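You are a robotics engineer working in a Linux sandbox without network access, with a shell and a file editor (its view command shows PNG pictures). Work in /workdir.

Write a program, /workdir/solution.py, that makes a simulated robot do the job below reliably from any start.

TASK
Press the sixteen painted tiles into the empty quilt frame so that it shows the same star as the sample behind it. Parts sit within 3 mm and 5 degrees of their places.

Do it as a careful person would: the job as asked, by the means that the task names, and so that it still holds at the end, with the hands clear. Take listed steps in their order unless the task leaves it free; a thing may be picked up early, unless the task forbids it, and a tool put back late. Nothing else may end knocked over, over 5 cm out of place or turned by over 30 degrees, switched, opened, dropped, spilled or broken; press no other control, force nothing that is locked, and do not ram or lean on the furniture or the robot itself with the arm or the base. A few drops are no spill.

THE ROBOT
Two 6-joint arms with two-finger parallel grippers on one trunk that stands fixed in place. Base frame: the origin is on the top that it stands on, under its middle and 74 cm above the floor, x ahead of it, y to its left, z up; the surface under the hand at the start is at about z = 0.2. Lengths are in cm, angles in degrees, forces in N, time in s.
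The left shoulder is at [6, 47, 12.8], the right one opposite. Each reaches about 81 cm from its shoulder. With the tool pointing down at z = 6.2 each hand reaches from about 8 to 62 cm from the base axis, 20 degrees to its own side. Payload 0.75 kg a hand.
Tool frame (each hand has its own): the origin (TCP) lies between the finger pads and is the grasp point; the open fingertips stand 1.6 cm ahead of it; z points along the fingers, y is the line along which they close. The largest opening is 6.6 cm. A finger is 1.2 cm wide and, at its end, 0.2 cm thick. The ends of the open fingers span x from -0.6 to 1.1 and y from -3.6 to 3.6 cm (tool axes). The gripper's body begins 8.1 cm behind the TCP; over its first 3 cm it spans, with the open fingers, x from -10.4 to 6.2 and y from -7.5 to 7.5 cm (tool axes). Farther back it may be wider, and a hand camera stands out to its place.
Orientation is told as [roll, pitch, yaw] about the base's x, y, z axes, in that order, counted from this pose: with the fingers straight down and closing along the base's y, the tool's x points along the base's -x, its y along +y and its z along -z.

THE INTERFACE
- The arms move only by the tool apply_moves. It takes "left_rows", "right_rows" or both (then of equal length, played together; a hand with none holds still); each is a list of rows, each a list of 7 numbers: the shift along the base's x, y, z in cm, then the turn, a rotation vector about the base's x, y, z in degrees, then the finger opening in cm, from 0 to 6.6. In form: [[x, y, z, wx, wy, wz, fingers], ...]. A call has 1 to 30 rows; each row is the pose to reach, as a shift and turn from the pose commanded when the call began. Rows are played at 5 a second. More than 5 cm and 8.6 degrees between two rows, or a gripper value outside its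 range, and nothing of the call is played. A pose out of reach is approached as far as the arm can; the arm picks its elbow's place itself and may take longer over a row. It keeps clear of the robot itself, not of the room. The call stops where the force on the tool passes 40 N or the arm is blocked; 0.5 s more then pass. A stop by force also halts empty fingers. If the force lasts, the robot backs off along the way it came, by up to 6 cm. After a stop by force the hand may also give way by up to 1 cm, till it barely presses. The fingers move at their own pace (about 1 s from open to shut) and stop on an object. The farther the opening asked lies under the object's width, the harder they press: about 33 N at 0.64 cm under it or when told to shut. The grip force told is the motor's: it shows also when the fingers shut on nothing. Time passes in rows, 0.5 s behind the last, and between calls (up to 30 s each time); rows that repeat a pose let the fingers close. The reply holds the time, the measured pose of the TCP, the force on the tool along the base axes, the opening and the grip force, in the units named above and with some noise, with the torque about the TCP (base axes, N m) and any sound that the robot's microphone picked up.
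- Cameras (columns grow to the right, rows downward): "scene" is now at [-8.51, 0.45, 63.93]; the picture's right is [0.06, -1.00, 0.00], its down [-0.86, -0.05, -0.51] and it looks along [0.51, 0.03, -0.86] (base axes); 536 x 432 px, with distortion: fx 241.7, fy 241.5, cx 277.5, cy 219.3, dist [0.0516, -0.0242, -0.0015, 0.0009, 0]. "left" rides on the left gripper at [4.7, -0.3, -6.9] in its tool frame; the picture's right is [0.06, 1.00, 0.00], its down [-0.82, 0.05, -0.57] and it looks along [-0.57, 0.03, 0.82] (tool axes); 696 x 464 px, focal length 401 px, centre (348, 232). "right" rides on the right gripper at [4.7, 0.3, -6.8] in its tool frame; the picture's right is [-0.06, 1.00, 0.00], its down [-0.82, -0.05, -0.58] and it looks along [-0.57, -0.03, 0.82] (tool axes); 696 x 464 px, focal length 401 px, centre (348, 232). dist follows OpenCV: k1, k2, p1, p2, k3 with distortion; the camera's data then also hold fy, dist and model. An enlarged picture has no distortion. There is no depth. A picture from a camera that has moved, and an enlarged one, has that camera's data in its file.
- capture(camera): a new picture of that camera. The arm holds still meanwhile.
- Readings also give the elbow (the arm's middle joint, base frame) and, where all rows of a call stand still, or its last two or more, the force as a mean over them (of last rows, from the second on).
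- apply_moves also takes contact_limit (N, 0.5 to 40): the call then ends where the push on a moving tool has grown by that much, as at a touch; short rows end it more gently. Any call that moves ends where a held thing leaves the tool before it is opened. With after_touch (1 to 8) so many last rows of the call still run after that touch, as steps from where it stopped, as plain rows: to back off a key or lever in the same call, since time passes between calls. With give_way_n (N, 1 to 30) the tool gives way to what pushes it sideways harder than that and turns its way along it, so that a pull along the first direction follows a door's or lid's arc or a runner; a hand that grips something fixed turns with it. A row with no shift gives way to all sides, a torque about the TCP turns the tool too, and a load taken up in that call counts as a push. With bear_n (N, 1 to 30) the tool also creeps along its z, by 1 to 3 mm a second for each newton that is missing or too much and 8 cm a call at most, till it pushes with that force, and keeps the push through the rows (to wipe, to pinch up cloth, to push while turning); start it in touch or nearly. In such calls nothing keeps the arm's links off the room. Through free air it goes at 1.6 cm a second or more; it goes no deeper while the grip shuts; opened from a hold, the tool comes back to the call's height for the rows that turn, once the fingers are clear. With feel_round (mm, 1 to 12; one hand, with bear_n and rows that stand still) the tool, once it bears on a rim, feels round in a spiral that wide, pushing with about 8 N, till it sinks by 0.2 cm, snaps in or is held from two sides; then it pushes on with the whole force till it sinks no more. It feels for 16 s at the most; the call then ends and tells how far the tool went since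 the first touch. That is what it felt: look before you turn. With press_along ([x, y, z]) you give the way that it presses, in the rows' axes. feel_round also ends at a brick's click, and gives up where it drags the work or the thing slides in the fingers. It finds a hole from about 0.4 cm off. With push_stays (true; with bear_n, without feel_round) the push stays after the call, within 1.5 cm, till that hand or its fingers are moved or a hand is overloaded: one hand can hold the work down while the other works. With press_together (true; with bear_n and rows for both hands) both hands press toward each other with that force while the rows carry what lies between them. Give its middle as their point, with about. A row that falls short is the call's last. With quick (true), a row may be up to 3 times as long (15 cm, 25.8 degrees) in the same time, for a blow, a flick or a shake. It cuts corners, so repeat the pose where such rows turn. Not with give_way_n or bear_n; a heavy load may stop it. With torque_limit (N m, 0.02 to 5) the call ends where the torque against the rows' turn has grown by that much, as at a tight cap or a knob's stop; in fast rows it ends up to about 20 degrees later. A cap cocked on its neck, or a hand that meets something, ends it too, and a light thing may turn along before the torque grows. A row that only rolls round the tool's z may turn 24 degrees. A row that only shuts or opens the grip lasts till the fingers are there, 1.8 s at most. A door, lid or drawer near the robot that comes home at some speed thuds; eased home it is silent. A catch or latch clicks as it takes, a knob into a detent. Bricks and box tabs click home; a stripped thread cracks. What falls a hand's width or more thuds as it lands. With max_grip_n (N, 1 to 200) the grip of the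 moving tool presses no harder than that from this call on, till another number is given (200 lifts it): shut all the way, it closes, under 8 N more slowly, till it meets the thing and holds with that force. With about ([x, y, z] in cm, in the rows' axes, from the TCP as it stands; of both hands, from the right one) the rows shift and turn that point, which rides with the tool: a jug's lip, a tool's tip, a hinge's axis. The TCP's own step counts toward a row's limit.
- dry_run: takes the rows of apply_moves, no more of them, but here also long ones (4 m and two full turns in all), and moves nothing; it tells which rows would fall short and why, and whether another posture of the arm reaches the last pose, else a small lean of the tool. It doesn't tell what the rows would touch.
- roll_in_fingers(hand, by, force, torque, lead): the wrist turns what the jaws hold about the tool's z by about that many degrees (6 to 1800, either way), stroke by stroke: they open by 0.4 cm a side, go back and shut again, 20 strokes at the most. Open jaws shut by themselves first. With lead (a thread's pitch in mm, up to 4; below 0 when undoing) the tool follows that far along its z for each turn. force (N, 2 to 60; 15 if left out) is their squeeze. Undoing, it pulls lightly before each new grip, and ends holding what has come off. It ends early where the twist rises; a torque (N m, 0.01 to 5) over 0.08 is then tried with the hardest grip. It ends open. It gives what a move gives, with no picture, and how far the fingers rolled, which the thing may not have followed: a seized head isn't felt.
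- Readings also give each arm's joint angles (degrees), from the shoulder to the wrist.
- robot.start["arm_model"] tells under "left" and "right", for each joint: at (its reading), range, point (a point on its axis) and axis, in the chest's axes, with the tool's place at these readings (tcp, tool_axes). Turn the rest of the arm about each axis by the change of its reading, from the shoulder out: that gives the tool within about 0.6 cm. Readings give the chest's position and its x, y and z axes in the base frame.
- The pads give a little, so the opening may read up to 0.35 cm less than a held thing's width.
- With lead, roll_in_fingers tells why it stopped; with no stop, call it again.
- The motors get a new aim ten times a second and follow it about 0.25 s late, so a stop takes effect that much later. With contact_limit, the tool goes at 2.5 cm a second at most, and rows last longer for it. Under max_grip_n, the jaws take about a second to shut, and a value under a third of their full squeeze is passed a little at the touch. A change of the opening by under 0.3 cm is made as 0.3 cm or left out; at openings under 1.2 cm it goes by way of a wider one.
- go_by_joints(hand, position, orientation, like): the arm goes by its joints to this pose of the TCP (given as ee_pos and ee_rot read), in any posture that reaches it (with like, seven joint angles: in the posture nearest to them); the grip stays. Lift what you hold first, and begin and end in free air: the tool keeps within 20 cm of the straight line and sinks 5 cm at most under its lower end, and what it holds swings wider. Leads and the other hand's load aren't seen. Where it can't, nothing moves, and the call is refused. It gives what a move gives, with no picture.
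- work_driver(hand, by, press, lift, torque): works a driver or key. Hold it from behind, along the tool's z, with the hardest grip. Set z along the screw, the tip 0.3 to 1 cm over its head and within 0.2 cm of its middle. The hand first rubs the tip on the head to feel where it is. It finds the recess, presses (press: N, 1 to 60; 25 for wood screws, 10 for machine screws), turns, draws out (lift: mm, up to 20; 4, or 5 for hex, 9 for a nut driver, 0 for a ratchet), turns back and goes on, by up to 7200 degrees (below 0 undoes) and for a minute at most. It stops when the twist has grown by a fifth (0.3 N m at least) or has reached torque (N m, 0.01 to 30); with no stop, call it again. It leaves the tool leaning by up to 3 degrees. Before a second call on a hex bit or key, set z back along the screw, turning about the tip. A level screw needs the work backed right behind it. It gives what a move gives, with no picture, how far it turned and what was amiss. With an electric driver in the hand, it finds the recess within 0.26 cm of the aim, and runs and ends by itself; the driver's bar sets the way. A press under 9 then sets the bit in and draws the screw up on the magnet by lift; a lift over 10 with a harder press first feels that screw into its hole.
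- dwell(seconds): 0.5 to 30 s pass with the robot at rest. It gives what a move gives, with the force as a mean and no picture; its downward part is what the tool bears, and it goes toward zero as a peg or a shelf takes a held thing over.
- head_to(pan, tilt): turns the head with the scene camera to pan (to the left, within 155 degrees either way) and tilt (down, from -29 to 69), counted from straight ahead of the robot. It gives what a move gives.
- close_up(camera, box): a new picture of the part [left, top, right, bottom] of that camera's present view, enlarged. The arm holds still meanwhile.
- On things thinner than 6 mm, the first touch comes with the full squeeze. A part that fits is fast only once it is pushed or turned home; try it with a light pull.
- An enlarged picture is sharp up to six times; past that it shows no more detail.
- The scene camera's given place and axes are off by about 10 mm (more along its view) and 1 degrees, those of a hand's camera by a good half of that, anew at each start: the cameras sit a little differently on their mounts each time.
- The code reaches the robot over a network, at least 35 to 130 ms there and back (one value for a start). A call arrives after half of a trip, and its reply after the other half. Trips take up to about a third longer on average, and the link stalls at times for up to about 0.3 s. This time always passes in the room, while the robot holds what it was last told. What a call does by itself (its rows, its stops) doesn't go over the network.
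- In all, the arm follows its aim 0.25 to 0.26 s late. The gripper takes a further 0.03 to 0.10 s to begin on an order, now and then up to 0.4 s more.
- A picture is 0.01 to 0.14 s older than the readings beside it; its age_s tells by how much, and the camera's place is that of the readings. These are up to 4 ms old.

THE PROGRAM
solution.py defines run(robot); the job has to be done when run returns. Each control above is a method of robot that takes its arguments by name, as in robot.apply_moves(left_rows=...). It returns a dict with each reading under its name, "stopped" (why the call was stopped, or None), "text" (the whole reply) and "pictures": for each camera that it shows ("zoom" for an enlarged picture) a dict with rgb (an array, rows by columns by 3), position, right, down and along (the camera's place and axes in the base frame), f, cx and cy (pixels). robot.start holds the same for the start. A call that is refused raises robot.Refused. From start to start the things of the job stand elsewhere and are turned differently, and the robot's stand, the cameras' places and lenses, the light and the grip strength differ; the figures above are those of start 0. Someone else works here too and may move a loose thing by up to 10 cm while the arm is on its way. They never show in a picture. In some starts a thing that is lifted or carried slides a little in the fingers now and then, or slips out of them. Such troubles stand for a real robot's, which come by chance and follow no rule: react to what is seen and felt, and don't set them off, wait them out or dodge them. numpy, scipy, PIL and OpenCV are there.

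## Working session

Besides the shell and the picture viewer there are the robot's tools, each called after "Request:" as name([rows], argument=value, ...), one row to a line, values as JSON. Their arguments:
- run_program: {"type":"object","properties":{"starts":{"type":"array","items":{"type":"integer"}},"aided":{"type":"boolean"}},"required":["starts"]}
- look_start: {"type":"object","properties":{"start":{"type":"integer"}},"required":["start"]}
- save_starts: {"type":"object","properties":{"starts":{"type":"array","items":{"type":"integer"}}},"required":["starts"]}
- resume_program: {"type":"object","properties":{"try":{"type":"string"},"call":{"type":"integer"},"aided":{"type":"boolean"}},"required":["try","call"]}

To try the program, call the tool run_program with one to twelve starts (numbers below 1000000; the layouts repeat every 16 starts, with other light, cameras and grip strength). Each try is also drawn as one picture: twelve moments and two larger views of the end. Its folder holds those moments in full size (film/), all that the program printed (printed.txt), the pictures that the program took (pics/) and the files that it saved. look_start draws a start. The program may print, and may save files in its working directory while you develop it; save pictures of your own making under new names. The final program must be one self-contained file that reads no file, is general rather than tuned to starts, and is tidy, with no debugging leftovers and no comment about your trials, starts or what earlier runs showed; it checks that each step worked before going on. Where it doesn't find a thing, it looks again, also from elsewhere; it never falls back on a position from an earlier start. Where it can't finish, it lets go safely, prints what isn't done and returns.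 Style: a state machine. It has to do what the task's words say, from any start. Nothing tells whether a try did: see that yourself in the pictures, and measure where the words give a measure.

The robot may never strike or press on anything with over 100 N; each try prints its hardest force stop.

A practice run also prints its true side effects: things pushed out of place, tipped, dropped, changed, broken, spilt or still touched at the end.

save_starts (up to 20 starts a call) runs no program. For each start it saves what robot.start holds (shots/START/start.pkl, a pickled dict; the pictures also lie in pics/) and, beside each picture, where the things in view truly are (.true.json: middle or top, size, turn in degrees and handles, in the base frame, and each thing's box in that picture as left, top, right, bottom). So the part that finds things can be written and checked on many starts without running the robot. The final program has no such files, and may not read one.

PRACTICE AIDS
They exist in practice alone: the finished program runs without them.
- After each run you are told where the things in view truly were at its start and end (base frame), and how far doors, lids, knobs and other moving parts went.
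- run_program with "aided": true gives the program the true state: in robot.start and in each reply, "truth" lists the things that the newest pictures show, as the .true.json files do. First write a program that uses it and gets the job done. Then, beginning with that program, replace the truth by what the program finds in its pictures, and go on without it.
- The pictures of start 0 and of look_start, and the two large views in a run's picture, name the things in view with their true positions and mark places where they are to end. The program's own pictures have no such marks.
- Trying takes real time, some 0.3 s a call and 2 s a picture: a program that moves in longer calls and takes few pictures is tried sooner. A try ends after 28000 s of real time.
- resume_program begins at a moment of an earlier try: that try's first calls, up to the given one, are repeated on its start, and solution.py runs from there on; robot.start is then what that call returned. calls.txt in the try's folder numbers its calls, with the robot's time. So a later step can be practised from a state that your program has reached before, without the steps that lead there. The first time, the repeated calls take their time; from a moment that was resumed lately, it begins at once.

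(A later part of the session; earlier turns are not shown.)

```bash
cd /workdir && cmp solution.py dev/solution_v4_clean.py && echo same && ls runs/032_start412 && cat runs/032_start412/printed.txt && for d in runs/032_*; do echo "$d $(grep -c . $d/calls.txt) scene:$(ls $d/pics | grep -c 'scene.png') zoom:$(ls $d/pics | grep -c 'zoom.png') $(tail -1 $d/printed.txt)"; done; sed -n 1,30p runs/032_start412/calls.txt
```

```text
same
calls.txt
film
film.png
pics
printed.txt
solution.py
All sixteen tiles are home and match the sample.
runs/032_start412 539 scene:4 zoom:10 All sixteen tiles are home and match the sample.
runs/032_start413 518 scene:3 zoom:7 All sixteen tiles are home and match the sample.
runs/032_start414 572 scene:4 zoom:10 All sixteen tiles are home and match the sample.
runs/032_start415 554 scene:4 zoom:10 All sixteen tiles are home and match the sample.
runs/032_start416 535 scene:4 zoom:10 All sixteen tiles are home and match the sample.
runs/032_start417 543 scene:4 zoom:10 All sixteen tiles are home and match the sample.
runs/032_start418 525 scene:3 zoom:7 All sixteen tiles are home and match the sample.
runs/032_start419 529 scene:3 zoom:7 All sixteen tiles are home and match the sample.
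runs/032_start420 580 scene:5 zoom:13 All sixteen tiles are home and match the sample.
runs/032_start421 561 scene:4 zoom:10 All sixteen tiles are home and match the sample.
runs/032_start422 569 scene:5 zoom:13 All sixteen tiles are home and match the sample.
runs/032_start423 527 scene:3 zoom:7 All sixteen tiles are home and match the sample.
1 3.4 s apply_moves
2 6.0 s apply_moves
3 7.2 s head_to
4 7.2 s capture
5 7.4 s close_up
6 7.8 s close_up
7 8.0 s close_up
8 8.1 s close_up
9 13.9 s apply_moves
10 14.0 s capture
11 18.8 s apply_moves
12 20.5 s apply_moves
13 22.1 s apply_moves
14 23.8 s apply_moves
15 25.3 s apply_moves
16 26.9 s apply_moves
17 28.5 s apply_moves
18 28.6 s capture
19 36.0 s apply_moves
20 37.2 s apply_moves
21 37.3 s capture
22 43.5 s apply_moves
23 48.8 s apply_moves
24 48.9 s capture
25 54.1 s apply_moves
26 55.7 s apply_moves
27 57.3 s apply_moves
28 58.9 s apply_moves
29 60.5 s apply_moves
30 62.1 s apply_moves
```

View /workdir/runs/032_start414/film.png

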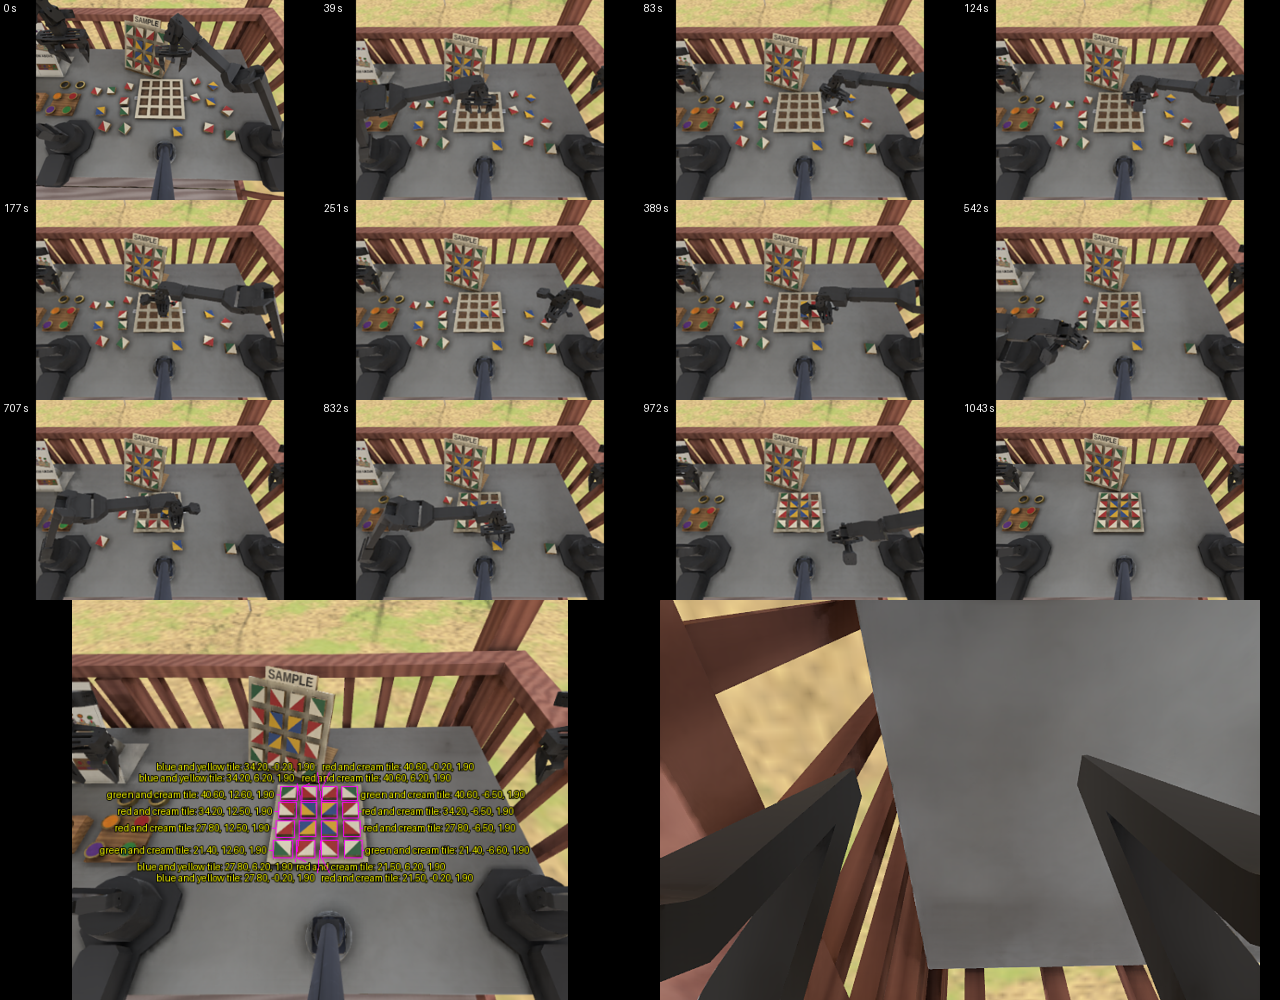

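```bash
cd /workdir && sed -n 1,520p solution.py
```

```text
"""Press sixteen painted tiles into the quilt frame so that it shows the star of the sample.

The scene camera reads the sample and finds the frame and the tiles. The hand cameras then measure
each tile and each pocket relative to the fingers, because the arms' own readings are too coarse.
Lengths are in cm and angles in radians unless a name says otherwise; poses are 4 x 4 matrices.
"""
import copy
import itertools
from collections import Counter
from dataclasses import dataclass, field
from enum import Enum, auto

import cv2
import numpy as np
from scipy.ndimage import gaussian_filter1d
from scipy.optimize import linear_sum_assignment
from scipy.spatial.transform import Rotation

DEG = np.pi / 180
TILE, THICK = 4.6, 1.9
PITCH, POCKET, DEPTH = 6.4, 4.7, 0.66
FRAME_SIDE = 5 * PITCH - POCKET
FRAME_TOP = 1.55
CELLS = list(itertools.product(range(4), repeat=2))
SIDES = np.array([[1.0, 0, 0], [0, 1, 0], [-1, 0, 0], [0, -1, 0]])
UP = np.array([0.0, 0, 1])
TOOL_DOWN = np.diag([-1.0, 1, -1])


# ---------------------------------------------------------------- geometry

def rot_x(a):
    c, s = np.cos(a), np.sin(a)
    return np.array([[1, 0, 0], [0, c, -s], [0, s, c]])


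def rot_y(a):
    c, s = np.cos(a), np.sin(a)
    return np.array([[c, 0, s], [0, 1, 0], [-s, 0, c]])


def rot_z(a):
    c, s = np.cos(a), np.sin(a)
    return np.array([[c, -s, 0], [s, c, 0], [0, 0, 1]])


def rigid(turn=np.eye(3), place=(0, 0, 0)):
    pose = np.eye(4)
    pose[:3, :3], pose[:3, 3] = turn, place
    return pose


def shift(x=0.0, y=0.0, z=0.0):
    return rigid(place=(x, y, z))


def inverse(pose):
    return rigid(pose[:3, :3].T, -pose[:3, :3].T @ pose[:3, 3])


def apply(pose, points):
    return np.asarray(points) @ pose[:3, :3].T + pose[:3, 3]


def from_vector(vector):
    """The pose for a rotation vector followed by a shift."""
    return rigid(cv2.Rodrigues(np.array(vector[:3], float))[0], vector[3:6])


def to_vector(pose):
    return np.r_[Rotation.from_matrix(pose[:3, :3]).as_rotvec(), pose[:3, 3]]


def wrap(angle):
    return (angle + np.pi) % (2 * np.pi) - np.pi


def unit(vectors):
    return vectors / (np.linalg.norm(vectors, axis=-1, keepdims=True) + 1e-12)


def heading(pose):
    return np.arctan2(pose[1, 0], pose[0, 0])


def slope(pose):
    """The angle between a pose's z axis and the vertical."""
    return np.arccos(np.clip(pose[2, 2], -1, 1))


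def apart(one, other):
    """The distance and the angle between two poses."""
    step = to_vector(inverse(one) @ other)
    return np.linalg.norm(step[3:]), np.linalg.norm(step[:3])


def level_distance(one, other):
    return np.hypot(*(one - other)[:2])


def box_points(low, high, counts):
    return np.array(list(itertools.product(*map(np.linspace, low, high, counts))))


def box_gap(points, low, high):
    """How near points come to a box; below zero if one lies inside."""
    beyond = np.maximum(np.subtract(low, points), np.subtract(points, high))
    return (np.linalg.norm(np.maximum(beyond, 0), axis=1) + np.minimum(beyond.max(1), 0)).min()


def cell_centre(cell):
    """A pocket's middle in the frame's axes; rows count from the far side, columns from the left."""
    return np.array([(1.5 - cell[0]) * PITCH, (1.5 - cell[1]) * PITCH, 0.0])


def tile_corners():
    """The corners of a tile in its own axes, whose origin is the middle of its painted face.

    The corner (+x, +y) is the tip of the red, green or blue half."""
    return np.array([[x * TILE / 2, y * TILE / 2, z] for z in (0, -THICK)
                     for x, y in ((1, 1), (-1, 1), (-1, -1), (1, -1))])


def resting(turn, place):
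    """The pose of a tile that is turned so, with its centre over a place and its lowest corner on the table."""
    pose = rigid(turn, place) @ shift(z=THICK / 2)
    return shift(z=-apply(pose, tile_corners())[:, 2].min()) @ pose


# ---------------------------------------------------------------- pictures and edge fitting

class View:
    """A picture without distortion and its pinhole camera."""

    def __init__(self, picture):
        self.rgb = np.asarray(picture["rgb"], np.float32)
        axes = np.array([picture["right"], picture["down"], picture["along"]], float).T
        self.pose = rigid(Rotation.from_matrix(axes).as_matrix(), picture["position"])
        self.focal = float(picture["f"])
        self.centre = np.array([picture["cx"], picture["cy"]], float) - 0.5

    def project(self, points):
        """The pixels of points given in the camera's axes."""
        return points[..., :2] / np.maximum(points[..., 2:], 0.3) * self.focal + self.centre

    def rays(self, pixels):
        flat = (np.asarray(pixels, float) - self.centre) / self.focal
        return np.concatenate([flat, np.ones_like(flat[..., :1])], axis=-1)

    def contains(self, pixels, margin=0):
        size = np.array(self.rgb.shape[1::-1])
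        return ((pixels >= margin) & (pixels <= size - 1 - margin)).all(axis=-1)

    def sample(self, pixels, image=None):
        image = self.rgb if image is None else image
        flat = np.asarray(pixels, np.float32).reshape(-1, 2)
        grid = np.resize(flat, (len(flat) // 1024 + 1, 1024, 2))
        values = cv2.remap(image, grid, None, cv2.INTER_LINEAR, borderMode=cv2.BORDER_REPLICATE)
        return values.reshape(-1, *image.shape[2:])[:len(flat)].reshape(*pixels.shape[:-1], *image.shape[2:])

    def mask(self, bodies, grow=0):
        """The pixels hidden by convex bodies, each given by its corners in the camera's axes."""
        mask = np.zeros(self.rgb.shape[:2], np.uint8)
        for corners in bodies:
            if corners[:, 2].max() > 1:
                pixels = np.clip(self.project(corners), -8000, 8000).round().astype(np.int32)
                cv2.fillConvexPoly(mask, cv2.convexHull(pixels), 1)
        return cv2.dilate(mask, np.ones((2 * grow + 1,) * 2, np.uint8)) if grow else mask

    def spots(self, points, radius):
        """The pixels within a radius of points given in the camera's axes."""
        mask = np.zeros(self.rgb.shape[:2], np.uint8)
        for point, pixel in zip(points, self.project(points)):
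            if self.contains(pixel, -20):
                cv2.circle(mask, (round(pixel[0]), round(pixel[1])), round(radius * self.focal / point[2]), 1, -1)
        return mask


@dataclass
class Edges:
    """Points on a model's edges, with each edge's direction and the way off the face it bounds."""
    points: np.ndarray
    along: np.ndarray
    outward: np.ndarray

    @staticmethod
    def of(segments, spacing):
        """Edges from (start, end, outward) triples."""
        rows = []
        for start, end, outward in segments:
            start, end = np.array(start, float), np.array(end, float)
            count = max(2, round(np.linalg.norm(end - start) / spacing))
            rows += [(start + (end - start) * (i + 0.5) / count, end - start, outward) for i in range(count)]
        points, along, outward = (np.array(column, float) for column in zip(*rows))
        return Edges(points, unit(along), unit(outward))

    def __getitem__(self, chosen):
        return Edges(self.points[chosen], self.along[chosen], self.outward[chosen])

    def __len__(self):
        return len(self.points)

    def in_picture(self, view, pose):
        """Each point's pixel, its outward normal in the picture and the pixels per cm that way."""
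        pixels = view.project(apply(pose, self.points))
        along = unit(view.project(apply(pose, self.points + 0.01 * self.along)) - pixels)
        normals = along[:, ::-1] * (-1, 1)
        scale = ((view.project(apply(pose, self.points + 0.01 * self.outward)) - pixels) * normals).sum(1) * 100
        return pixels, normals * np.sign(scale)[:, None], np.abs(scale)


def profiles(view, pixels, normals, reach):
    """The colours across edges, at half-pixel steps from -reach to reach."""
    steps = np.arange(-np.ceil(reach) - 3, np.ceil(reach) + 3.01, 0.5)
    line = pixels[:, None] + normals[:, None] * steps[None, :, None]
    along = (normals[:, ::-1] * (-1, 1))[:, None]
    return steps, sum(view.sample(line + k * along) for k in (-1.2, 0, 1.2)) / 3, line


def peaks(steps, strength, allowed):
    """The sub-pixel place and height of each row's highest allowed peak (height 0 if it has none)."""
    inner = strength[:, 1:-1]
    is_peak = (inner >= strength[:, :-2]) & (inner > strength[:, 2:]) & (allowed[:, 1:-1] > 0)
    best = np.where(is_peak, inner * allowed[:, 1:-1], -1).argmax(1)
    rows = np.arange(len(best))
    before, at, after = (strength[rows, best + k] for k in range(3))
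    fraction = np.clip(0.5 * (before - after) / np.minimum(before - 2 * at + after, -1e-6), -1, 1)
    return steps[best + 1] + 0.5 * fraction, np.where(is_peak[rows, best], at, 0)


def find_steps(view, pixels, normals, reach, hidden=None, sign=-1):
    """Where the brightness falls (or, with sign 1, rises) outward near the given pixels."""
    steps, colours, line = profiles(view, pixels, normals, reach.max())
    strength = sign * 2 * gaussian_filter1d(colours.mean(2), 1.6, axis=1, order=1)
    allowed = (np.abs(steps) <= reach[:, None]) & view.contains(line, 3)
    if hidden is not None:
        allowed &= view.sample(line, hidden) == 0
    offsets, heights = peaks(steps, strength, allowed * (1 - 0.4 * np.abs(steps) / (reach[:, None] + 1)))
    return offsets, heights > 3.5


def solve_pose(view, pose, points, targets, normals, noise, prior, spread, slack=None):
    """The pose that puts model points on their found edges, with outliers weighted down.

    The pose is drawn toward a prior pose by its spread (six numbers, in the model's axes). Each
    column of slack is a way in which the edges may be seen amiss together, in pixels.
    Returns the pose, the points' misses in pixels and the pose's covariance."""
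    def misses():
        return ((view.project(apply(pose, points)) - targets) * normals).sum(1) + slack @ taken

    slack = np.zeros((len(points), 0)) if slack is None else slack
    taken = np.zeros(slack.shape[1])
    stiffness = np.r_[spread ** -2.0, np.ones(len(taken))]
    for _ in range(6):
        seen, missed = apply(pose, points), misses()
        by_point = np.c_[normals, -(normals * seen[:, :2]).sum(1) / seen[:, 2]] * view.focal / seen[:, 2:]
        by_point = by_point @ pose[:3, :3]
        jacobian = np.c_[np.cross(points, by_point), by_point, slack]
        weights = 1 / (1 + (missed / noise) ** 2) ** 2 / (2 * noise) ** 2
        information = jacobian.T @ (jacobian * weights[:, None]) + np.diag(stiffness)
        pull = jacobian.T @ (weights * missed) + np.r_[to_vector(inverse(prior) @ pose), taken] * stiffness
        step = -np.linalg.solve(information, pull)
        pose, taken = pose @ from_vector(step[:6]), taken + step[6:]
    return pose, misses(), np.linalg.inv(information)[:6, :6]


def spread_of(turn, place):
    return np.r_[np.ones(3) * turn, np.ones(3) * place]


@dataclass
class Fit:
    """A model's pose in a camera's axes, the share of its edges that were found, and the covariance."""
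    pose: np.ndarray
    support: float
    count: int = 0
    covariance: np.ndarray = field(default_factory=lambda: np.eye(6))


# ---------------------------------------------------------------- fingers, frame and tiles in a picture

TIP_Z, TIP_FAR, TIP_NEAR, TIP_THICK = 1.64, -0.175, 0.82, 0.2
FLARE_FAR, FLARE_NEAR, FLARE_OUT = 0.174, 0.251, 0.265


def finger_section(side, opening, back):
    """The four corners of a finger's cross-section at a distance back from its tip (tool axes)."""
    inner, outer = opening / 2, opening / 2 + TIP_THICK + FLARE_OUT * back
    return np.array([[x, side * y, TIP_Z - back] for y in (inner, outer)
                     for x in (TIP_FAR - FLARE_FAR * back, TIP_NEAR + FLARE_NEAR * back)])


def finger_bodies(tool, opening):
    """Both fingers as convex bodies, in the axes in which the tool's pose is given."""
    return [apply(tool, np.r_[finger_section(side, opening, 0), finger_section(side, opening, 6.5),
                              finger_section(side, opening, 6.5) + (0.6, side * 0.6, 0)]) for side in (-1, 1)]


def finger_edges(opening):
    """The outline of both fingertips as the hand's camera sees it."""
    segments = []
    for side in (-1, 1):
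        tip, low, high = (finger_section(side, opening, back) for back in (0, 0.25, 2.2))
        segments += [(tip[0] + (0.12, 0, 0), tip[1] - (0.12, 0, 0), (0, 0, 1)),
                     (low[0], high[0], (-1, 0, 0)), (low[3], high[3], (1, 0, 0))]
    return Edges.of(segments, 0.07)


def fit_fingers(views, guess, opening):
    """The tool's pose in its own camera's axes, from the dark outline of the open fingers.

    Each pixel's brightest value over several pictures clears the background of dark shapes."""
    view, edges = copy.copy(views[0]), finger_edges(opening)
    view.rgb = np.max([other.rgb for other in views], axis=0)
    lightness = np.log(view.rgb.max(2) + 10)
    dark = np.median(lightness[view.mask(finger_bodies(guess, opening)) > 0])
    clear = np.clip((lightness - dark - 0.45) / 0.3, 0, 1).astype(np.float32)
    across, deep = np.arange(-1.3, 1.31, 0.1), np.arange(-2.4, 2.41, 0.15)
    shifts = np.array(list(itertools.product(across, across, deep)))
    _, normals, _ = edges[::3].in_picture(view, guess)
    pixels = view.project(apply(guess, edges.points[::3]) + shifts[:, None])
    scores = (view.sample(pixels + 4 * normals, clear) - view.sample(pixels - 4 * normals, clear)).mean(1)
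    pose = rigid(place=shifts[scores.argmax()]) @ guess
    for reach in (7, 5, 3, 2):
        pixels, normals, _ = edges.in_picture(view, pose)
        offsets, found = find_steps(view, pixels, normals, np.full(len(edges), reach), sign=1)
        targets = pixels + normals * offsets[:, None]
        pose, misses, covariance = solve_pose(view, pose, edges.points[found], targets[found], normals[found],
                                              reach / 2, guess, spread_of(0.3 * DEG, 0.7))
    good = int((np.abs(misses) < 1).sum())
    return Fit(pose, good / len(edges), good, covariance)


def square_edges(centre, side, outward_sign, spacing):
    """The edges of a level square, short of its corners."""
    segments = []
    for normal in SIDES:
        middle, along = centre + normal * side / 2, np.cross(UP, normal) * (side / 2 - 0.3)
        segments.append((middle - along, middle + along, normal * outward_sign))
    return Edges.of(segments, spacing)


def join_edges(parts):
    return Edges(*(np.concatenate([getattr(part, name) for part in parts])
                   for name in ("points", "along", "outward")))


FRAME_EDGES = join_edges([square_edges(np.zeros(3), FRAME_SIDE, 1, 0.3)]
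                         + [square_edges(cell_centre(cell), POCKET, -1, 0.3) for cell in CELLS])


def fit_frame(view, guess, spread, reach, bodies=(), tiles=()):
    """The frame's pose in the camera's axes, from those edges of its cream top that face away.

    reach is how far off (cm) the guess may be. bodies (camera's axes) and tiles (poses in the
    frame's axes) hide parts of it."""
    pose, result = guess, Fit(guess, 0.0)
    for stage in [r for r in (2.2, 1.2, 0.6, 0.3) if r < reach * 1.5] + [0.15, 0.08]:
        hidden = view.mask(list(bodies) + [apply(pose @ tile, tile_corners()[:4]) for tile in tiles], 4)
        away = ((inverse(pose)[:3, 3] - FRAME_EDGES.points) * FRAME_EDGES.outward).sum(1) < 0
        edges = FRAME_EDGES[away & (apply(pose, FRAME_EDGES.points)[:, 2] > 3)]
        pixels, _, _ = edges.in_picture(view, pose)
        edges = edges[view.contains(pixels, 6) & (view.sample(pixels, hidden) == 0)]
        if len(edges) < 12:
            return Fit(guess, 0.0)
        pixels, normals, scale = edges.in_picture(view, pose)
        reaches = np.clip(stage * scale, 2, 70)
        offsets, found = find_steps(view, pixels, normals, reaches, hidden)
        targets = pixels + normals * offsets[:, None]
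        noise = np.maximum(reaches[found] / 3, 0.6) if stage > 0.1 else np.full(found.sum(), 0.6)
        pose, misses, covariance = solve_pose(view, pose, edges.points[found], targets[found], normals[found],
                                              noise, guess, spread)
        good = int((np.abs(misses) < 1).sum())
        result = Fit(pose, good / len(edges), good, covariance)
    return result


def plan_grid(reach):
    """Level points in a square that holds the frame with reach cm to spare all round."""
    count = round((FRAME_SIDE / 2 + reach) / 0.3)
    return box_points((-0.3 * count, -0.3 * count, 0), (0.3 * count, 0.3 * count, 0),
                      (2 * count + 1, 2 * count + 1, 1)).reshape(2 * count + 1, -1, 3)


def search_frame(view, planes, reach, turns, bodies=()):
    """The empty frame's pose in the camera's axes, if it lies within reach of one of these guesses.

    The picture is laid out in the plane of each guess and matched to the frame's grid at each
    turn. A grid also fits fairly well one pocket off, so the best match must beat its neighbours."""
    near, wide = plan_grid(2.5), plan_grid(2.5 + reach)
    patterns = []
    for local in (near @ rot_z(turn)[:, :2] for turn in turns):
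        on_wall = (np.abs((local + PITCH / 2) % PITCH - PITCH / 2) < (PITCH - POCKET) / 2).any(-1)
        patterns.append(np.float32(on_wall & (np.abs(local) < FRAME_SIDE / 2).all(-1)))
    green, hidden, matches = view.rgb[..., 1].copy(), view.mask(bodies, 4), []
    for plane in planes:
        pixels = view.project(apply(plane, wide))
        plan, shown = view.sample(pixels, green), view.contains(pixels) & (view.sample(pixels, hidden) == 0)
        plan = np.float32(shown * (plan - (plan * shown).sum() / max(shown.sum(), 1)))
        for turn, pattern in zip(turns, patterns):
            _, score, _, (j, i) = cv2.minMaxLoc(cv2.matchTemplate(plan, pattern, cv2.TM_CCOEFF_NORMED))
            matches.append((score, plane @ rigid(rot_z(turn), wide[i, j] - near[0, 0])))

    def best_fit(guesses):
        return max((fit_frame(view, guess, spread_of(3 * DEG, 1.5), 1.2, bodies) for guess in guesses),
                   key=lambda fit: fit.count * fit.support)

    best = best_fit(pose for _, pose in sorted(matches, key=lambda match: -match[0])[:4])
    return best_fit(best.pose @ rigid(place=step) for step in [np.zeros(3), *SIDES * PITCH])


COLOURS = ("red", "green", "blue")
PAINT = 4.465


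def log_colours(rgb):
    """log(R/G), log(B/G) and log brightness, which keep paints apart under any light."""
    logs = np.log(np.maximum(rgb, 0) + 4)
    return np.stack([logs[..., 0] - logs[..., 1], logs[..., 2] - logs[..., 1], logs.max(-1)], -1)


def is_colour(rgb, name):
    red, blue, light = np.moveaxis(log_colours(rgb), -1, 0)
    lit = light > np.log(38)
    if name == "red":
        return lit & (red > 0.7) & (blue > -0.33)
    if name == "green":
        return lit & (red < -0.23) & (blue < -0.12) & (blue > -0.6)
    if name == "blue":
        return lit & (blue - red > 0.38) & (red < -0.03) & (blue > 0.15)
    if name == "yellow":
        return lit & (blue < -0.68) & (red > -0.1) & (red < 0.44)
    return (light > np.log(85)) & (red > -0.12) & (red < 0.2) & (blue > -0.3) & (blue < 0.06)


def partner(colour):
    return "yellow" if colour == "blue" else "cream"


TILE_EDGES = join_edges([square_edges(np.zeros(3), PAINT, 1, 0.16),
                         Edges.of([((-1.9, 1.9, 0), (1.9, -1.9, 0), (-1, -1, 0))], 0.2)])
ON_COLOUR = TILE_EDGES.points[:, :2].sum(1) > -0.01
# Blur shifts the seen edges of light and dark paint unequally, which must not pass for a tilt.
TILE_SLACK = 0.12 * np.array([(x * x - y * y, 2 * x * y) for x, y, _ in TILE_EDGES.outward])
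HALF_POINTS = np.array([[x, y, 0] for x in np.linspace(-1.2, 1.9, 9) for y in np.linspace(-1.2, 1.9, 9)
                        if x + y > 0.6])


def paint_share(view, pose, colour, hidden=None):
    """How much of what can be seen of a tile's two halves has the right paint, and their colours."""
    shares, paints = [], []
    for name, points in ((colour, HALF_POINTS), (partner(colour), -HALF_POINTS)):
        pixels = view.project(apply(pose, points))
        pixels = pixels[view.contains(pixels)]
        if hidden is not None and len(pixels):
            pixels = pixels[view.sample(pixels, hidden) == 0]
        seen = view.sample(pixels) if len(pixels) > 3 else np.zeros((1, 3))
        right = is_colour(seen, name)
        shares.append(right.mean())
        paints.append(np.percentile(seen[right], 60, axis=0) if right.any() else None)
    return min(shares), paints


def find_paint_ends(view, pixels, normals, reach, paints, hidden):
    """Where each given paint ends outward near the given pixels."""
    steps, colours, line = profiles(view, pixels, normals, reach.max() + 2)
    strength = 2 * np.linalg.norm(gaussian_filter1d(colours, 1.5, axis=1, order=1), axis=2)
    unlike = (log_colours(colours) - log_colours(paints)[:, None]) / (0.2, 0.17, 0.35)
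    alike = np.exp(-0.5 * (unlike ** 2).sum(2))
    inside = np.minimum(np.roll(alike, 5, axis=1), np.roll(alike, 8, axis=1))
    outside = np.minimum(np.roll(alike, -3, axis=1), np.roll(alike, -6, axis=1))
    allowed = (np.abs(steps) <= reach[:, None]) & view.contains(line, 3) & (inside > 0.12)
    if hidden is not None:
        allowed &= view.sample(line, hidden) == 0
    offsets, heights = peaks(steps, strength, allowed * (inside + 0.3) * (1.1 - outside))
    return offsets, heights > 6


def fit_tile(view, guess, spread, reach, colour, hidden=None):
    """A tile's pose in the camera's axes, from the outline and the diagonal of its painted face."""
    pose, result = guess, Fit(guess, 0.0)
    for stage in [r for r in (1.2, 0.7, 0.35) if r < reach * 1.5] + [0.15, 0.07]:
        _, paints = paint_share(view, pose, colour, hidden)
        pixels, normals, scale = TILE_EDGES.in_picture(view, pose)
        shown = view.contains(pixels, 6)
        if hidden is not None:
            shown &= view.sample(pixels - 3 * normals, hidden) == 0
        if paints[0] is None or paints[1] is None or shown.sum() < 30:
            return Fit(guess, 0.0)
        pixels, normals, reaches = pixels[shown], normals[shown], np.clip(stage * scale[shown], 1.8, 60)
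        offsets, found = find_paint_ends(view, pixels, normals, reaches,
                                         np.where(ON_COLOUR[shown, None], *paints), hidden)
        targets = pixels + normals * offsets[:, None]
        noise = np.maximum(reaches[found] / 2.5, 0.7) if stage > 0.1 else np.full(found.sum(), 0.7)
        used = np.flatnonzero(shown)[found]
        pose, misses, covariance = solve_pose(view, pose, TILE_EDGES.points[used], targets[found], normals[found],
                                              noise, guess, spread, TILE_SLACK[used] * scale[used, None])
        good = int((np.abs(misses) < 1).sum())
        result = Fit(pose, good / max(shown.sum(), 70), good, covariance)
    result.support *= min(1.0, paint_share(view, pose, colour, hidden)[0] / 0.8)
    return result


def coloured_triangles(view, least_area=60):
    """The red, green and blue triangles of a picture as (colour, three corner pixels)."""
    smooth = cv2.GaussianBlur(view.rgb, (0, 0), 0.9)
    triangles = []
    for colour in COLOURS:
        mask = cv2.morphologyEx(is_colour(smooth, colour).astype(np.uint8), cv2.MORPH_OPEN, np.ones((2, 2), np.uint8))
        for outline in cv2.findContours(mask, cv2.RETR_EXTERNAL, cv2.CHAIN_APPROX_NONE)[0]:
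            area = cv2.contourArea(outline)
            if area < least_area or not view.contains(outline[:, 0], 1).all():
                continue
            enclosed, corners = cv2.minEnclosingTriangle(cv2.convexHull(outline).astype(np.float32))
            if area > 0.74 * enclosed:
                triangles.append((colour, corners[:, 0].astype(float)))
    return triangles


def on_level(view, camera, pixels, height):
```

```bash
cd /workdir && sed -n 521,1010p solution.py
```

```text
    """Where the rays through pixels meet a level plane."""
    rays = view.rays(pixels) @ camera[:3, :3].T
    return camera[:3, 3] + rays * ((height - camera[2, 3]) / np.minimum(rays[..., 2:], -1e-3))


def tile_on_level(view, camera, corners, height):
    """The pose of a level tile whose coloured half has these corner pixels, and that half's size."""
    points = on_level(view, camera, corners, height)
    opposite = np.linalg.norm(np.roll(points, 1, 0) - np.roll(points, 2, 0), axis=1)
    tip, one, other = np.roll(points, -opposite.argmax(), 0)
    middle, diagonal = (one + other) / 2, unit(one - other)
    toward = np.cross(UP, diagonal) * np.sign(np.cross(UP, diagonal) @ (tip - middle))
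    size = np.sqrt(abs(np.cross(one - tip, other - tip)[2]))
    return rigid(rot_z(np.arctan2(toward[1], toward[0]) - 45 * DEG), middle), size


@dataclass(eq=False)
class Tile:
    """A tile and its pose in the base frame; its colour is None unless it faces up."""
    colour: str
    pose: np.ndarray
    support: float = 1.0

    @property
    def place(self):
        return self.pose[:3, 3]

    @property
    def face_up(self):
        return slope(self.pose) < 55 * DEG

    @property
    def face_down(self):
        return slope(self.pose) > 135 * DEG


def find_tiles(view, camera):
    """The face-up tiles in a distant picture, each fitted as lying on the table."""
    tiles = []
    for colour, corners in coloured_triangles(view):
        pose, size = tile_on_level(view, camera, corners, THICK)
        if 0.6 < size / PAINT < 1.4:
            spread = np.array([1 * DEG, 1 * DEG, 8 * DEG, 0.5, 0.5, 0.1])
            fits = [fit_tile(view, inverse(camera) @ pose, spread * (lean, lean, 1, 1, 1, 1), 0.7, colour)
                    for lean in (1, 15)]
            fit = fits[1] if fits[1].support > fits[0].support + 0.2 else fits[0]
            if fit.support > 0.45:
                tiles.append(Tile(colour, camera @ fit.pose, fit.support))
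    return tiles


def find_near_tiles(view, camera, hidden, expected):
    """The tiles in a hand's picture, however they lie; one expected tile is also sought directly."""
    guesses = [(expected.colour, expected.pose, reach) for reach in (0.35, 1.2)]
    for colour, corners in coloured_triangles(view, 1500):
        size = tile_on_level(view, camera, corners, THICK)[1]
        height = camera[2, 3] - (camera[2, 3] - THICK) * PAINT / max(size, 1)
        guesses.append((colour, tile_on_level(view, camera, corners, height)[0], 0.7))
    tiles = []
    for colour, pose, reach in guesses:
        for lean in (2 * DEG, 15 * DEG):
            spread = np.array([lean, lean, 8 * DEG, 1, 1, 0.8])
            fit = fit_tile(view, inverse(camera) @ pose, spread, reach, colour, hidden)
            if fit.support > 0.5:
                tiles.append(Tile(colour, camera @ fit.pose, fit.support))
            if fit.support > 0.75:
                break
    return distinct(tiles)


def distinct(tiles):
    """The best sighting of each tile."""
    kept = []
    for tile in sorted(tiles, key=lambda tile: -tile.support):
        if all(np.linalg.norm(tile.place - other.place) > 2 for other in kept):
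            kept.append(tile)
    return kept


def sample_lattice(centres, seed, legs):
    """The picture-to-lattice homography grown from one tile, and the lattice places of its members."""
    to_lattice = np.linalg.inv(np.r_[np.c_[legs * PITCH / TILE, seed], [[0, 0, 1]]])
    for radius in (1.3, 2.3, 3.3, 3.3):
        places = cv2.perspectiveTransform(centres[None], to_lattice)[0]
        members = (np.abs(places - places.round()).max(1) < 0.28) & (np.abs(places).max(1) < radius)
        if members.sum() < 6:
            return None, np.zeros((0, 2))
        to_lattice = cv2.findHomography(centres[members], places[members].round())[0]
        if to_lattice is None:
            return None, np.zeros((0, 2))
    return to_lattice, places[members].round()


def read_sample(view, camera, frame):
    """The sample's pattern as {cell: (colour, turn)} and its board's pose, or None if unreadable."""
    halves = []
    for _, corners in coloured_triangles(view):
        local = apply(inverse(frame), on_level(view, camera, corners.mean(0), THICK))
        if local[0] > FRAME_SIDE / 2:
            opposite = np.linalg.norm(np.roll(corners, 1, 0) - np.roll(corners, 2, 0), axis=1)
            tip, one, other = np.roll(corners, -opposite.argmax(), 0)
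            across, down = sorted((one - tip, other - tip), key=lambda leg: abs(unit(leg)[1]))
            halves.append(((one + other) / 2, np.c_[across * np.sign(across[0]), down * np.sign(down[1])] * 1.04))
    centres = np.array([centre for centre, _ in halves])
    lattices = [sample_lattice(centres, *half) for half in halves]
    lattices = [(h, places) for h, places in lattices if len(places) >= 12 and (np.ptp(places, axis=0) == 3).all()]
    if not lattices:
        return None
    to_lattice, places = max(lattices, key=lambda lattice: len(lattice[1]))

    def pixels_of(points):
        lattice = places.min(0) + 1.5 - points[:, 1::-1] / PITCH
        return cv2.perspectiveTransform(lattice[None], np.linalg.inv(to_lattice))[0]

    pattern = {}
    for cell in CELLS:
        readings = []
        for turn in np.arange(4) * 90 * DEG:
            half = (HALF_POINTS + HALF_POINTS.mean(0)) / 2 @ rot_z(turn).T
            one, other = (view.sample(pixels_of(cell_centre(cell) + sign * half)) for sign in (1, -1))
            readings += [(min(is_colour(one, colour).mean(), is_colour(other, partner(colour)).mean()), colour, turn)
                         for colour in COLOURS]
        runner_up, best = sorted(readings)[-2:]
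        if best[0] < 0.65 or best[0] - runner_up[0] < 0.15:
            return None
        pattern[cell] = best[1:]
    points = np.array([cell_centre(cell) for cell in CELLS])
    _, turn, place = cv2.solvePnP(points, view.rays(pixels_of(points))[:, :2].copy(), np.eye(3), None,
                                  flags=cv2.SOLVEPNP_IPPE)
    return pattern, camera @ from_vector(np.r_[turn.ravel(), place.ravel()])


# ---------------------------------------------------------------- strays: tiles that have fallen anyhow

SURFACES = COLOURS + ("yellow", "wood", "cream")
WOOD, PLAIN = SURFACES.index("wood"), SURFACES.index("cream")
RESTING_TURNS = [np.eye(3), rot_x(np.pi)] + [rot_x(np.pi / 2) @ rot_z(quarter * np.pi / 2) for quarter in range(4)]


def surface_points():
    """Points spread evenly over a tile, from its centre, with their normals and parts (colour, partner, wood)."""
    grid = (np.arange(8) - 3.5) * TILE / 8
    rows = [((u, v, THICK / 2), UP, int(u + v < 0)) for u in grid for v in grid if abs(u + v) > 0.1]
    rows += [((u, v, -THICK / 2), -UP, 2) for u in grid for v in grid]
    rows += [(normal * TILE / 2 + np.cross(UP, normal) * u + level * THICK / 3 * UP, normal, 2)
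             for normal in SIDES for u in grid for level in (-1, 0, 1)]
    return [np.array(column) for column in zip(*rows)]


SURFACE_POINTS, SURFACE_NORMALS, SURFACE_PARTS = surface_points()


def surfaces_seen(view):
    """What each pixel shows, as an index into SURFACES. The table and the pockets' floors count as cream."""
    smooth = cv2.GaussianBlur(view.rgb, (0, 0), 1.2)
    red, blue, light = np.moveaxis(log_colours(smooth), -1, 0)
    lit, warmth = light > np.log(45), red - blue
    grey = lit & (np.abs(warmth) < 0.3)
    grey &= warmth <= np.median(warmth[grey])
    red, blue = red - np.median(red[grey]), blue - np.median(blue[grey])
    wood = lit & (red - blue > 0.27) & (red < -0.78 * blue)
    return np.select([is_colour(smooth, name) for name in SURFACES[:WOOD]] + [wood], range(PLAIN), PLAIN)


def surfaces_expected(view, camera, frame, tiles):
    """What each pixel would show if there were only the frame and these tiles."""
    rim = apply(frame, tile_corners()[:4] * FRAME_SIDE / TILE)
    parts = [("wood", np.r_[rim, rim - FRAME_TOP * UP]), ("cream", rim)]
    for tile in sorted(tiles, key=lambda tile: tile.place[2]):
        corners = apply(tile.pose, tile_corners())
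        parts.append(("wood", corners))
        if tile.colour is not None:
            parts += [(tile.colour, corners[[3, 0, 1]]), (partner(tile.colour), corners[1:4])]
    expected = np.full(view.rgb.shape[:2], PLAIN)
    for name, corners in parts:
        expected[view.mask([apply(inverse(camera), corners)]) > 0] = SURFACES.index(name)
    return expected


class Surprise:
    """What a picture shows that the frame and the known tiles don't account for.

    It holds a map for each surface: 1 where that shows unexpected, -1 where another shows, else 0."""

    def __init__(self, view, camera, frame, tiles, hidden):
        self.view, self.camera, self.eye, self.hidden = view, camera, camera[:3, 3], hidden
        self.scale = view.focal * abs(camera[2, 2]) / (camera[2, 3] - THICK)
        seen, expected = surfaces_seen(view), surfaces_expected(view, camera, frame, tiles)
        self.maps = np.stack([np.where(seen == index, 1.0 - cv2.dilate(np.uint8(expected == index), self.disc(0.2)), -1)
                              for index in range(len(SURFACES))], -1).astype(np.float32) * (hidden == 0)[..., None]

    def disc(self, radius):
        return cv2.getStructuringElement(cv2.MORPH_ELLIPSE, (2 * round(radius * self.scale) + 1,) * 2)

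    def patches(self):
        """Each sizeable patch of unexpected wood or paint, as points at the height of a tile's face."""
        odd = np.uint8(self.maps[..., :PLAIN].max(-1) > 0)
        odd = cv2.morphologyEx(cv2.morphologyEx(odd, cv2.MORPH_CLOSE, self.disc(0.2)), cv2.MORPH_OPEN, self.disc(0.4))
        count, labels = cv2.connectedComponents(odd)
        patches = [np.argwhere(labels == label)[:, ::-1] for label in range(1, count)]
        return [on_level(self.view, self.camera, pixels[::7], THICK)
                for pixels in patches if len(pixels) > 2.5 * self.scale ** 2]

    def fit_block(self, colour, start, low, high):
        """The tile pose that best accounts for the surprise, by a random search that narrows down.

        low and high bound the change from a start pose: three turns about the base's axes, a level
        shift and a lift of the lowest corner. Returns the area accounted for (cm^2) and the tile."""
        maps = self.maps[..., [SURFACES.index(name) for name in (colour, partner(colour), "wood")]]
        maps = cv2.GaussianBlur(maps, (0, 0), 0.22 * self.scale)
        centre, half = apply(start, -THICK / 2 * UP), np.array([TILE, TILE, THICK]) / 2

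        def placed(moves):
            turns = Rotation.from_euler("zyx", moves[:, 2::-1]).as_matrix() @ start[:3, :3]
            heights = centre[2] + moves[:, 5] + (np.abs(turns[:, 2]) - np.abs(start[2, :3])) @ half
            rays = centre + moves[:, 3:] * (1, 1, 0) - self.eye
            return turns, self.eye + rays * ((heights - self.eye[2]) / rays[:, 2])[:, None]

        def areas_and_gains(turns, centres):
            points = centres[:, None] + SURFACE_POINTS @ turns.transpose(0, 2, 1)
            sights = (self.eye - points) / np.linalg.norm(self.eye - centre)
            facing = (SURFACE_NORMALS @ turns.transpose(0, 2, 1) * sights).sum(-1).clip(0)
            pixels = self.view.project(apply(inverse(self.camera), points))
            gains = self.view.sample(pixels, maps)[:, np.arange(len(SURFACE_PARTS)), SURFACE_PARTS]
            return facing / np.linalg.norm(sights, axis=-1) ** 3 * self.view.contains(pixels) / 3, gains

        random = np.random.default_rng(0)
        moves = random.uniform(low, high, (1000, 6))
        moves[::2, [0, 1, 5]] = 0
        for width in 0.8 * 0.75 ** np.arange(12):
            areas, gains = areas_and_gains(*placed(moves))
            scores = (areas * gains).sum(1) * (1 - 0.2 * np.hypot(*moves[:, :2].T) - 0.03 * np.abs(moves[:, 5]))
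            best = moves[np.argsort(-scores)[:20]]
            steps = random.normal(size=(300, 6)) * random.integers(2, size=(300, 6)) * spread_of(15 * DEG, 1) * width
            moves = np.r_[best, np.clip(np.repeat(best, 15, axis=0) + steps, low, high)]
        turns, centres = placed(moves[:1])
        areas, gains = areas_and_gains(turns, centres)
        support = areas[gains > -0.5].sum() / max(areas.sum(), 1)
        return scores.max(), Tile(colour, rigid(turns[0], centres[0]) @ shift(z=THICK / 2), support)

    def find_stray(self, place):
        """The tile near a place, however it lies, or None. Its colour is None unless it faces up."""
        low, high = (-0.6, -0.6, -np.pi, -3.5, -3.5, 0), (0.6, 0.6, np.pi, 3.5, 3.5, 3)
        area, tile = max((self.fit_block(colour, resting(turn, place), low, high)
                          for colour in COLOURS for turn in RESTING_TURNS), key=lambda fit: fit[0])
        if area < 4 or tile.support < 0.8:
            return None
        if not tile.face_up:
            return Tile(None, tile.pose)
        fit = Fit(inverse(self.camera) @ tile.pose, 0.0)
        for reach in (0.7, 1.2, 0.7):
            other = fit_tile(self.view, fit.pose, spread_of(15 * DEG, 1), reach, tile.colour, self.hidden)
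            fit = max(fit, other, key=lambda fit: fit.support)
        return Tile(tile.colour, self.camera @ fit.pose, fit.support) if fit.support > 0.5 else None

    def find_again(self, tile):
        """The pose of a tile that shows its back, sought near where it was seen before, or None."""
        bounds = np.array([0.1, 0.1, 0.3, 1.5, 1.5, 0.8])
        area, seen = self.fit_block(COLOURS[0], tile.pose, -bounds, bounds)
        return seen.pose if area > 10 and seen.support > 0.8 else None


# ---------------------------------------------------------------- the arms

OPEN, SHUT = 6.6, 0.0
TOOL_ON_WRIST = np.array([[0.0, 0, 1], [0, 1, 0], [-1, 0, 0]])
WAIST, SHOULDER, ELBOW, TWIST, BEND, ROLL = range(6)
LOWEST = np.array([-165, -150, 22, -110, 12, -165]) * DEG
HIGHEST = np.array([165, -14, 156, 110, 118, 165]) * DEG


def within_limits(q, slack=0.0):
    return bool((q > LOWEST - slack).all() and (q < HIGHEST + slack).all())


class Interrupted(Exception):
    """A move ended early: the hand met something or lost what it held."""


class Linkage:
    """An arm's nominal kinematics: waist, shoulder, elbow and a wrist of twist, bend and roll."""

    def __init__(self, model, chest):
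        points = np.array(model["point"], float)
        self.shoulder = points[1] + chest
        self.upper = np.linalg.norm(points[3] - points[1])
        self.fore = np.linalg.norm(points[5] - points[3])
        self.hand = np.linalg.norm(model["tcp"] - points[5])

    def forward(self, q):
        upper = rot_z(q[WAIST]) @ rot_y(q[SHOULDER])
        fore = upper @ rot_y(q[ELBOW])
        tool = fore @ rot_x(q[TWIST]) @ rot_y(q[BEND]) @ rot_x(q[ROLL]) @ TOOL_ON_WRIST
        return rigid(tool, self.shoulder + upper[:, 0] * self.upper + fore[:, 0] * self.fore + tool[:, 2] * self.hand)

    def rows_between(self, start, goal, length, angle):
        """How many steps of at most this length and angle lie between two postures."""
        return max(np.divide(apart(self.forward(start), self.forward(goal)), (length, angle)))

    def load(self, q):
        """The shoulder's load, as a share of that with the arm held out level."""
        return (2 * self.upper * np.cos(q[SHOULDER]) + self.fore * np.cos(q[SHOULDER] + q[ELBOW])) \
            / (2 * self.upper + self.fore)

    def solve(self, pose):
        """The joint angles for a pose; out of reach, those of the stretched arm."""
        wrist = pose[:3, 3] - pose[:3, 2] * self.hand - self.shoulder
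        waist = np.arctan2(wrist[1], wrist[0])
        cosine = (wrist @ wrist - self.upper ** 2 - self.fore ** 2) / (2 * self.upper * self.fore)
        elbow = np.arccos(np.clip(cosine, -1, 1))
        shoulder = -np.arctan2(wrist[2], np.hypot(*wrist[:2])) \
            - np.arctan2(self.fore * np.sin(elbow), self.upper + self.fore * np.cos(elbow))
        rest = (rot_z(waist) @ rot_y(shoulder + elbow)).T @ pose[:3, :3] @ TOOL_ON_WRIST.T
        return np.array([waist, shoulder, elbow, np.arctan2(rest[1, 0], -rest[2, 0]),
                         np.arccos(np.clip(rest[0, 0], -1, 1)), np.arctan2(rest[0, 1], rest[0, 2])])


class Calibration:
    """Where the hand truly is for given motor angles: joint, base and tool offsets in a Kalman filter."""

    PRIOR = np.r_[np.array([1.5, 1.5, 1.5, 3, 3, 3]) * DEG, np.array([0.3, 0.3, 1.5]) * DEG, 2, 2, 0.5,
                  spread_of(0.6 * DEG, 0.2)]
    DRIFT = np.r_[np.full(6, 0.015 * DEG), np.zeros(12)]
    FLOOR = spread_of(0.07 * DEG, 0.02)

    def __init__(self, linkage):
        self.linkage = linkage
        self.covariance = np.diag(self.PRIOR ** 2)
        self.set(np.zeros(18))

    def set(self, state):
        self.state, self.base, self.tool = state, from_vector(state[6:12]), from_vector(state[12:])

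    def pose(self, q):
        return self.base @ self.linkage.forward(q + self.state[:6]) @ self.tool

    def joints(self, pose):
        return self.linkage.solve(inverse(self.base) @ pose @ inverse(self.tool)) - self.state[:6]

    def learn(self, q, thing, seen, covariance):
        """Take in that a thing of known pose was seen at a pose in the tool's axes."""
        def miss(state):
            self.set(state)
            return to_vector(inverse(thing) @ self.pose(q) @ seen)

        start, state = self.state, self.state
        prior, noise = self.covariance + np.diag(self.DRIFT ** 2), covariance + np.diag(self.FLOOR ** 2)
        for _ in range(3):
            base = miss(state)
            jacobian = np.array([(miss(state + step) - base) / 1e-4 for step in np.eye(18) * 1e-4]).T
            gain = prior @ jacobian.T @ np.linalg.inv(jacobian @ prior @ jacobian.T + noise)
            state = start - gain @ (base + jacobian @ (start - state))
        self.covariance = (np.eye(18) - gain @ jacobian) @ prior
        self.set(state)


class Arm:
    """One arm with its hand and camera.

    Each joint trails its command by up to a friction band. The arm keeps track of where in that
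    band each command stands (its play) and leads the joints by it, so that they arrive."""

    def __init__(self, robot, name):
        self.robot, self.name = robot, name
        self.side = 1 if name == "left" else -1
        self.linkage = Linkage(robot.start["arm_model"][name], np.array(robot.start["chest position"], float))
        self.model = Calibration(self.linkage)
        self.friction = np.array([0.33, 0.9, 0.4, 0.12, 0.1, 0.3]) * DEG
        self.opening = OPEN
        self.tool_in_camera = None
        self.take_readings(robot.start)
        self.aim, self.play = self.q, np.zeros(6)

    def take_readings(self, reply):
        turn = Rotation.from_euler("xyz", reply[self.name + "_ee_rot"], degrees=True).as_matrix()
        self.reading = rigid(turn @ TOOL_DOWN, reply[self.name + "_ee_pos"])
        self.q = self.linkage.solve(self.reading)
        self.width = reply[self.name + "_grip_width"]
        self.upward_force = reply[self.name + "_contact_force"][2]

    @property
    def pose(self):
        return self.model.pose(self.q)

    @property
    def holding(self):
        return self.opening == SHUT and self.width > 1

    def upright_at(self, place):
        """The pose with the fingers straight down at a place, given as for the left arm."""
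        return rigid(TOOL_DOWN, np.multiply(place, (1, self.side, 1)))

    def band(self, q):
        return self.friction * np.r_[1, max(self.linkage.load(q), 0.25), 1, 1, 1, 1]

    def row(self, origin, pose):
        turn = Rotation.from_matrix(pose[:3, :3] @ origin[:3, :3].T).as_rotvec(degrees=True)
        return [float(value) for value in (*(pose[:3, 3] - origin[:3, 3]), *turn, self.opening)]

    def can_reach(self, pose):
        """Ask the robot whether the arm can go on to a pose nearby without meeting its own body."""
        row = self.row(self.linkage.forward(self.aim + self.play), self.linkage.forward(self.model.joints(pose)))
        return "fall short" not in self.robot.dry_run(**{self.name + "_rows": [row]})["text"]

    def send(self, commands, opening=None):
        """Play joint commands as rows."""
        self.opening = self.opening if opening is None else opening
        before = self.aim + self.play
        origin, poses = self.linkage.forward(before), []
        for command in commands:
            count = 1 + int(self.linkage.rows_between(before, command, 4.0, 7 * DEG))
            poses += [self.linkage.forward(q) for q in np.linspace(before, command, count + 1)[1:]]
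            before = command
        while poses:
            rows = []
            for pose in poses[:30]:
                rows.append(self.row(origin, pose))
                if np.linalg.norm(rows[-1][3:6]) > 165:
                    break
            reply = self.robot.apply_moves(**{self.name + "_rows": rows})
            self.take_readings(reply)
            if reply["stopped"]:
                self.aim, self.play = self.q, np.zeros(6)
                raise Interrupted(reply["stopped"])
            origin, poses = poses[len(rows) - 1], poses[len(rows):]

    def follow(self, path, opening=None, touching=False):
        """Take the joints through a list of angles, each joint led by its friction band.

        When touching, the aim stays beyond where the hand has got to, so that it keeps pushing."""
        commands, play, before = [], self.play, self.aim
        for q in path:
            lead = np.where(np.abs(q - before) > 1e-5, np.sign(q - before) * self.band(q), play)
            if not commands and np.abs(lead - play).max() > 0.3 * DEG:
                commands.append(before + play + 0.85 * (lead - play))
            commands.append(q + lead)
            before, play = q, lead
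        start = self.q
        self.send(commands + commands[-1:], opening)
        if touching:
            self.aim, self.play = path[-1], play
        else:
            slid = np.abs(self.q - start) > 0.4 * DEG
            rest = np.clip(commands[-1] - self.q, -self.band(self.q), self.band(self.q))
            self.aim, self.play = self.q, np.where(slid, (rest + 2 * play) / 3, rest)

    def glide(self, pose, pace=0.8, opening=None, touching=False):
        """A short move to a pose, easing in at about pace cm a row."""
        goal = self.model.joints(pose)
        if not within_limits(goal, 8 * DEG) or np.abs(goal - self.aim).max() > 60 * DEG:
            raise Interrupted("the pose is out of reach")
        count = 1 + int(self.linkage.rows_between(self.aim, goal, pace, 3 * DEG))
        shares = 1 - (1 - np.arange(1, count + 1) / count) ** 1.5
        self.follow([self.aim + (goal - self.aim) * share for share in shares], opening, touching)

    def settle(self, pose, tolerance, pace=0.8):
        """Glide to a pose, and again while the readings miss it. Tells whether it got there."""
        for _ in range(3):
            self.glide(pose, pace)
            distance, angle = apart(self.pose, pose)
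            if distance < tolerance and angle < 1.5 * DEG:
                return True
        return distance < 2 * tolerance

    def rise(self, height):
        """Go straight up; where that is beyond reach, draw in toward the shoulder as well."""
        inward = unit((self.linkage.shoulder - self.pose[:3, 3]) * (1, 1, 0))
        poses = (rigid(place=height * UP + back * inward) @ self.pose for back in np.arange(0, 6, 0.5))
        self.glide(next((pose for pose in poses if self.model.joints(pose)[ELBOW] > 20 * DEG), self.pose))

    def relax(self):
        """Take back the push, so that the hand stays where it is when the fingers open."""
        command = self.aim + self.play
        q = self.q
        self.send([command + (q - command) * share for share in (0.5, 0.85, 1, 1)])
        self.aim, self.play = self.q, q - self.q

    def set_fingers(self, opening):
        self.send([self.aim + self.play], opening)

    def measure_friction(self):
        """Find each joint's band from the motion that is lost on turning back."""
        swing = np.array([1.2 * self.side, -1.8, 1.5, 1.2, 1.2, 1.5]) * DEG
        middle, lags = self.aim + self.play, []
        for sign in (1, -1, 1, -1, 1, -1):
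            command, goal = self.aim + self.play, middle + sign * swing
            self.send([command + (goal - command) * share for share in (0.4, 0.7, 0.9, 1, 1)])
            self.aim, self.play = self.q, goal - self.q
            lags.append(self.play * np.sign(sign * swing))
        self.friction *= np.clip(np.mean(lags, axis=0), 0.06 * DEG, 1.3 * DEG) / self.band(self.q)
```

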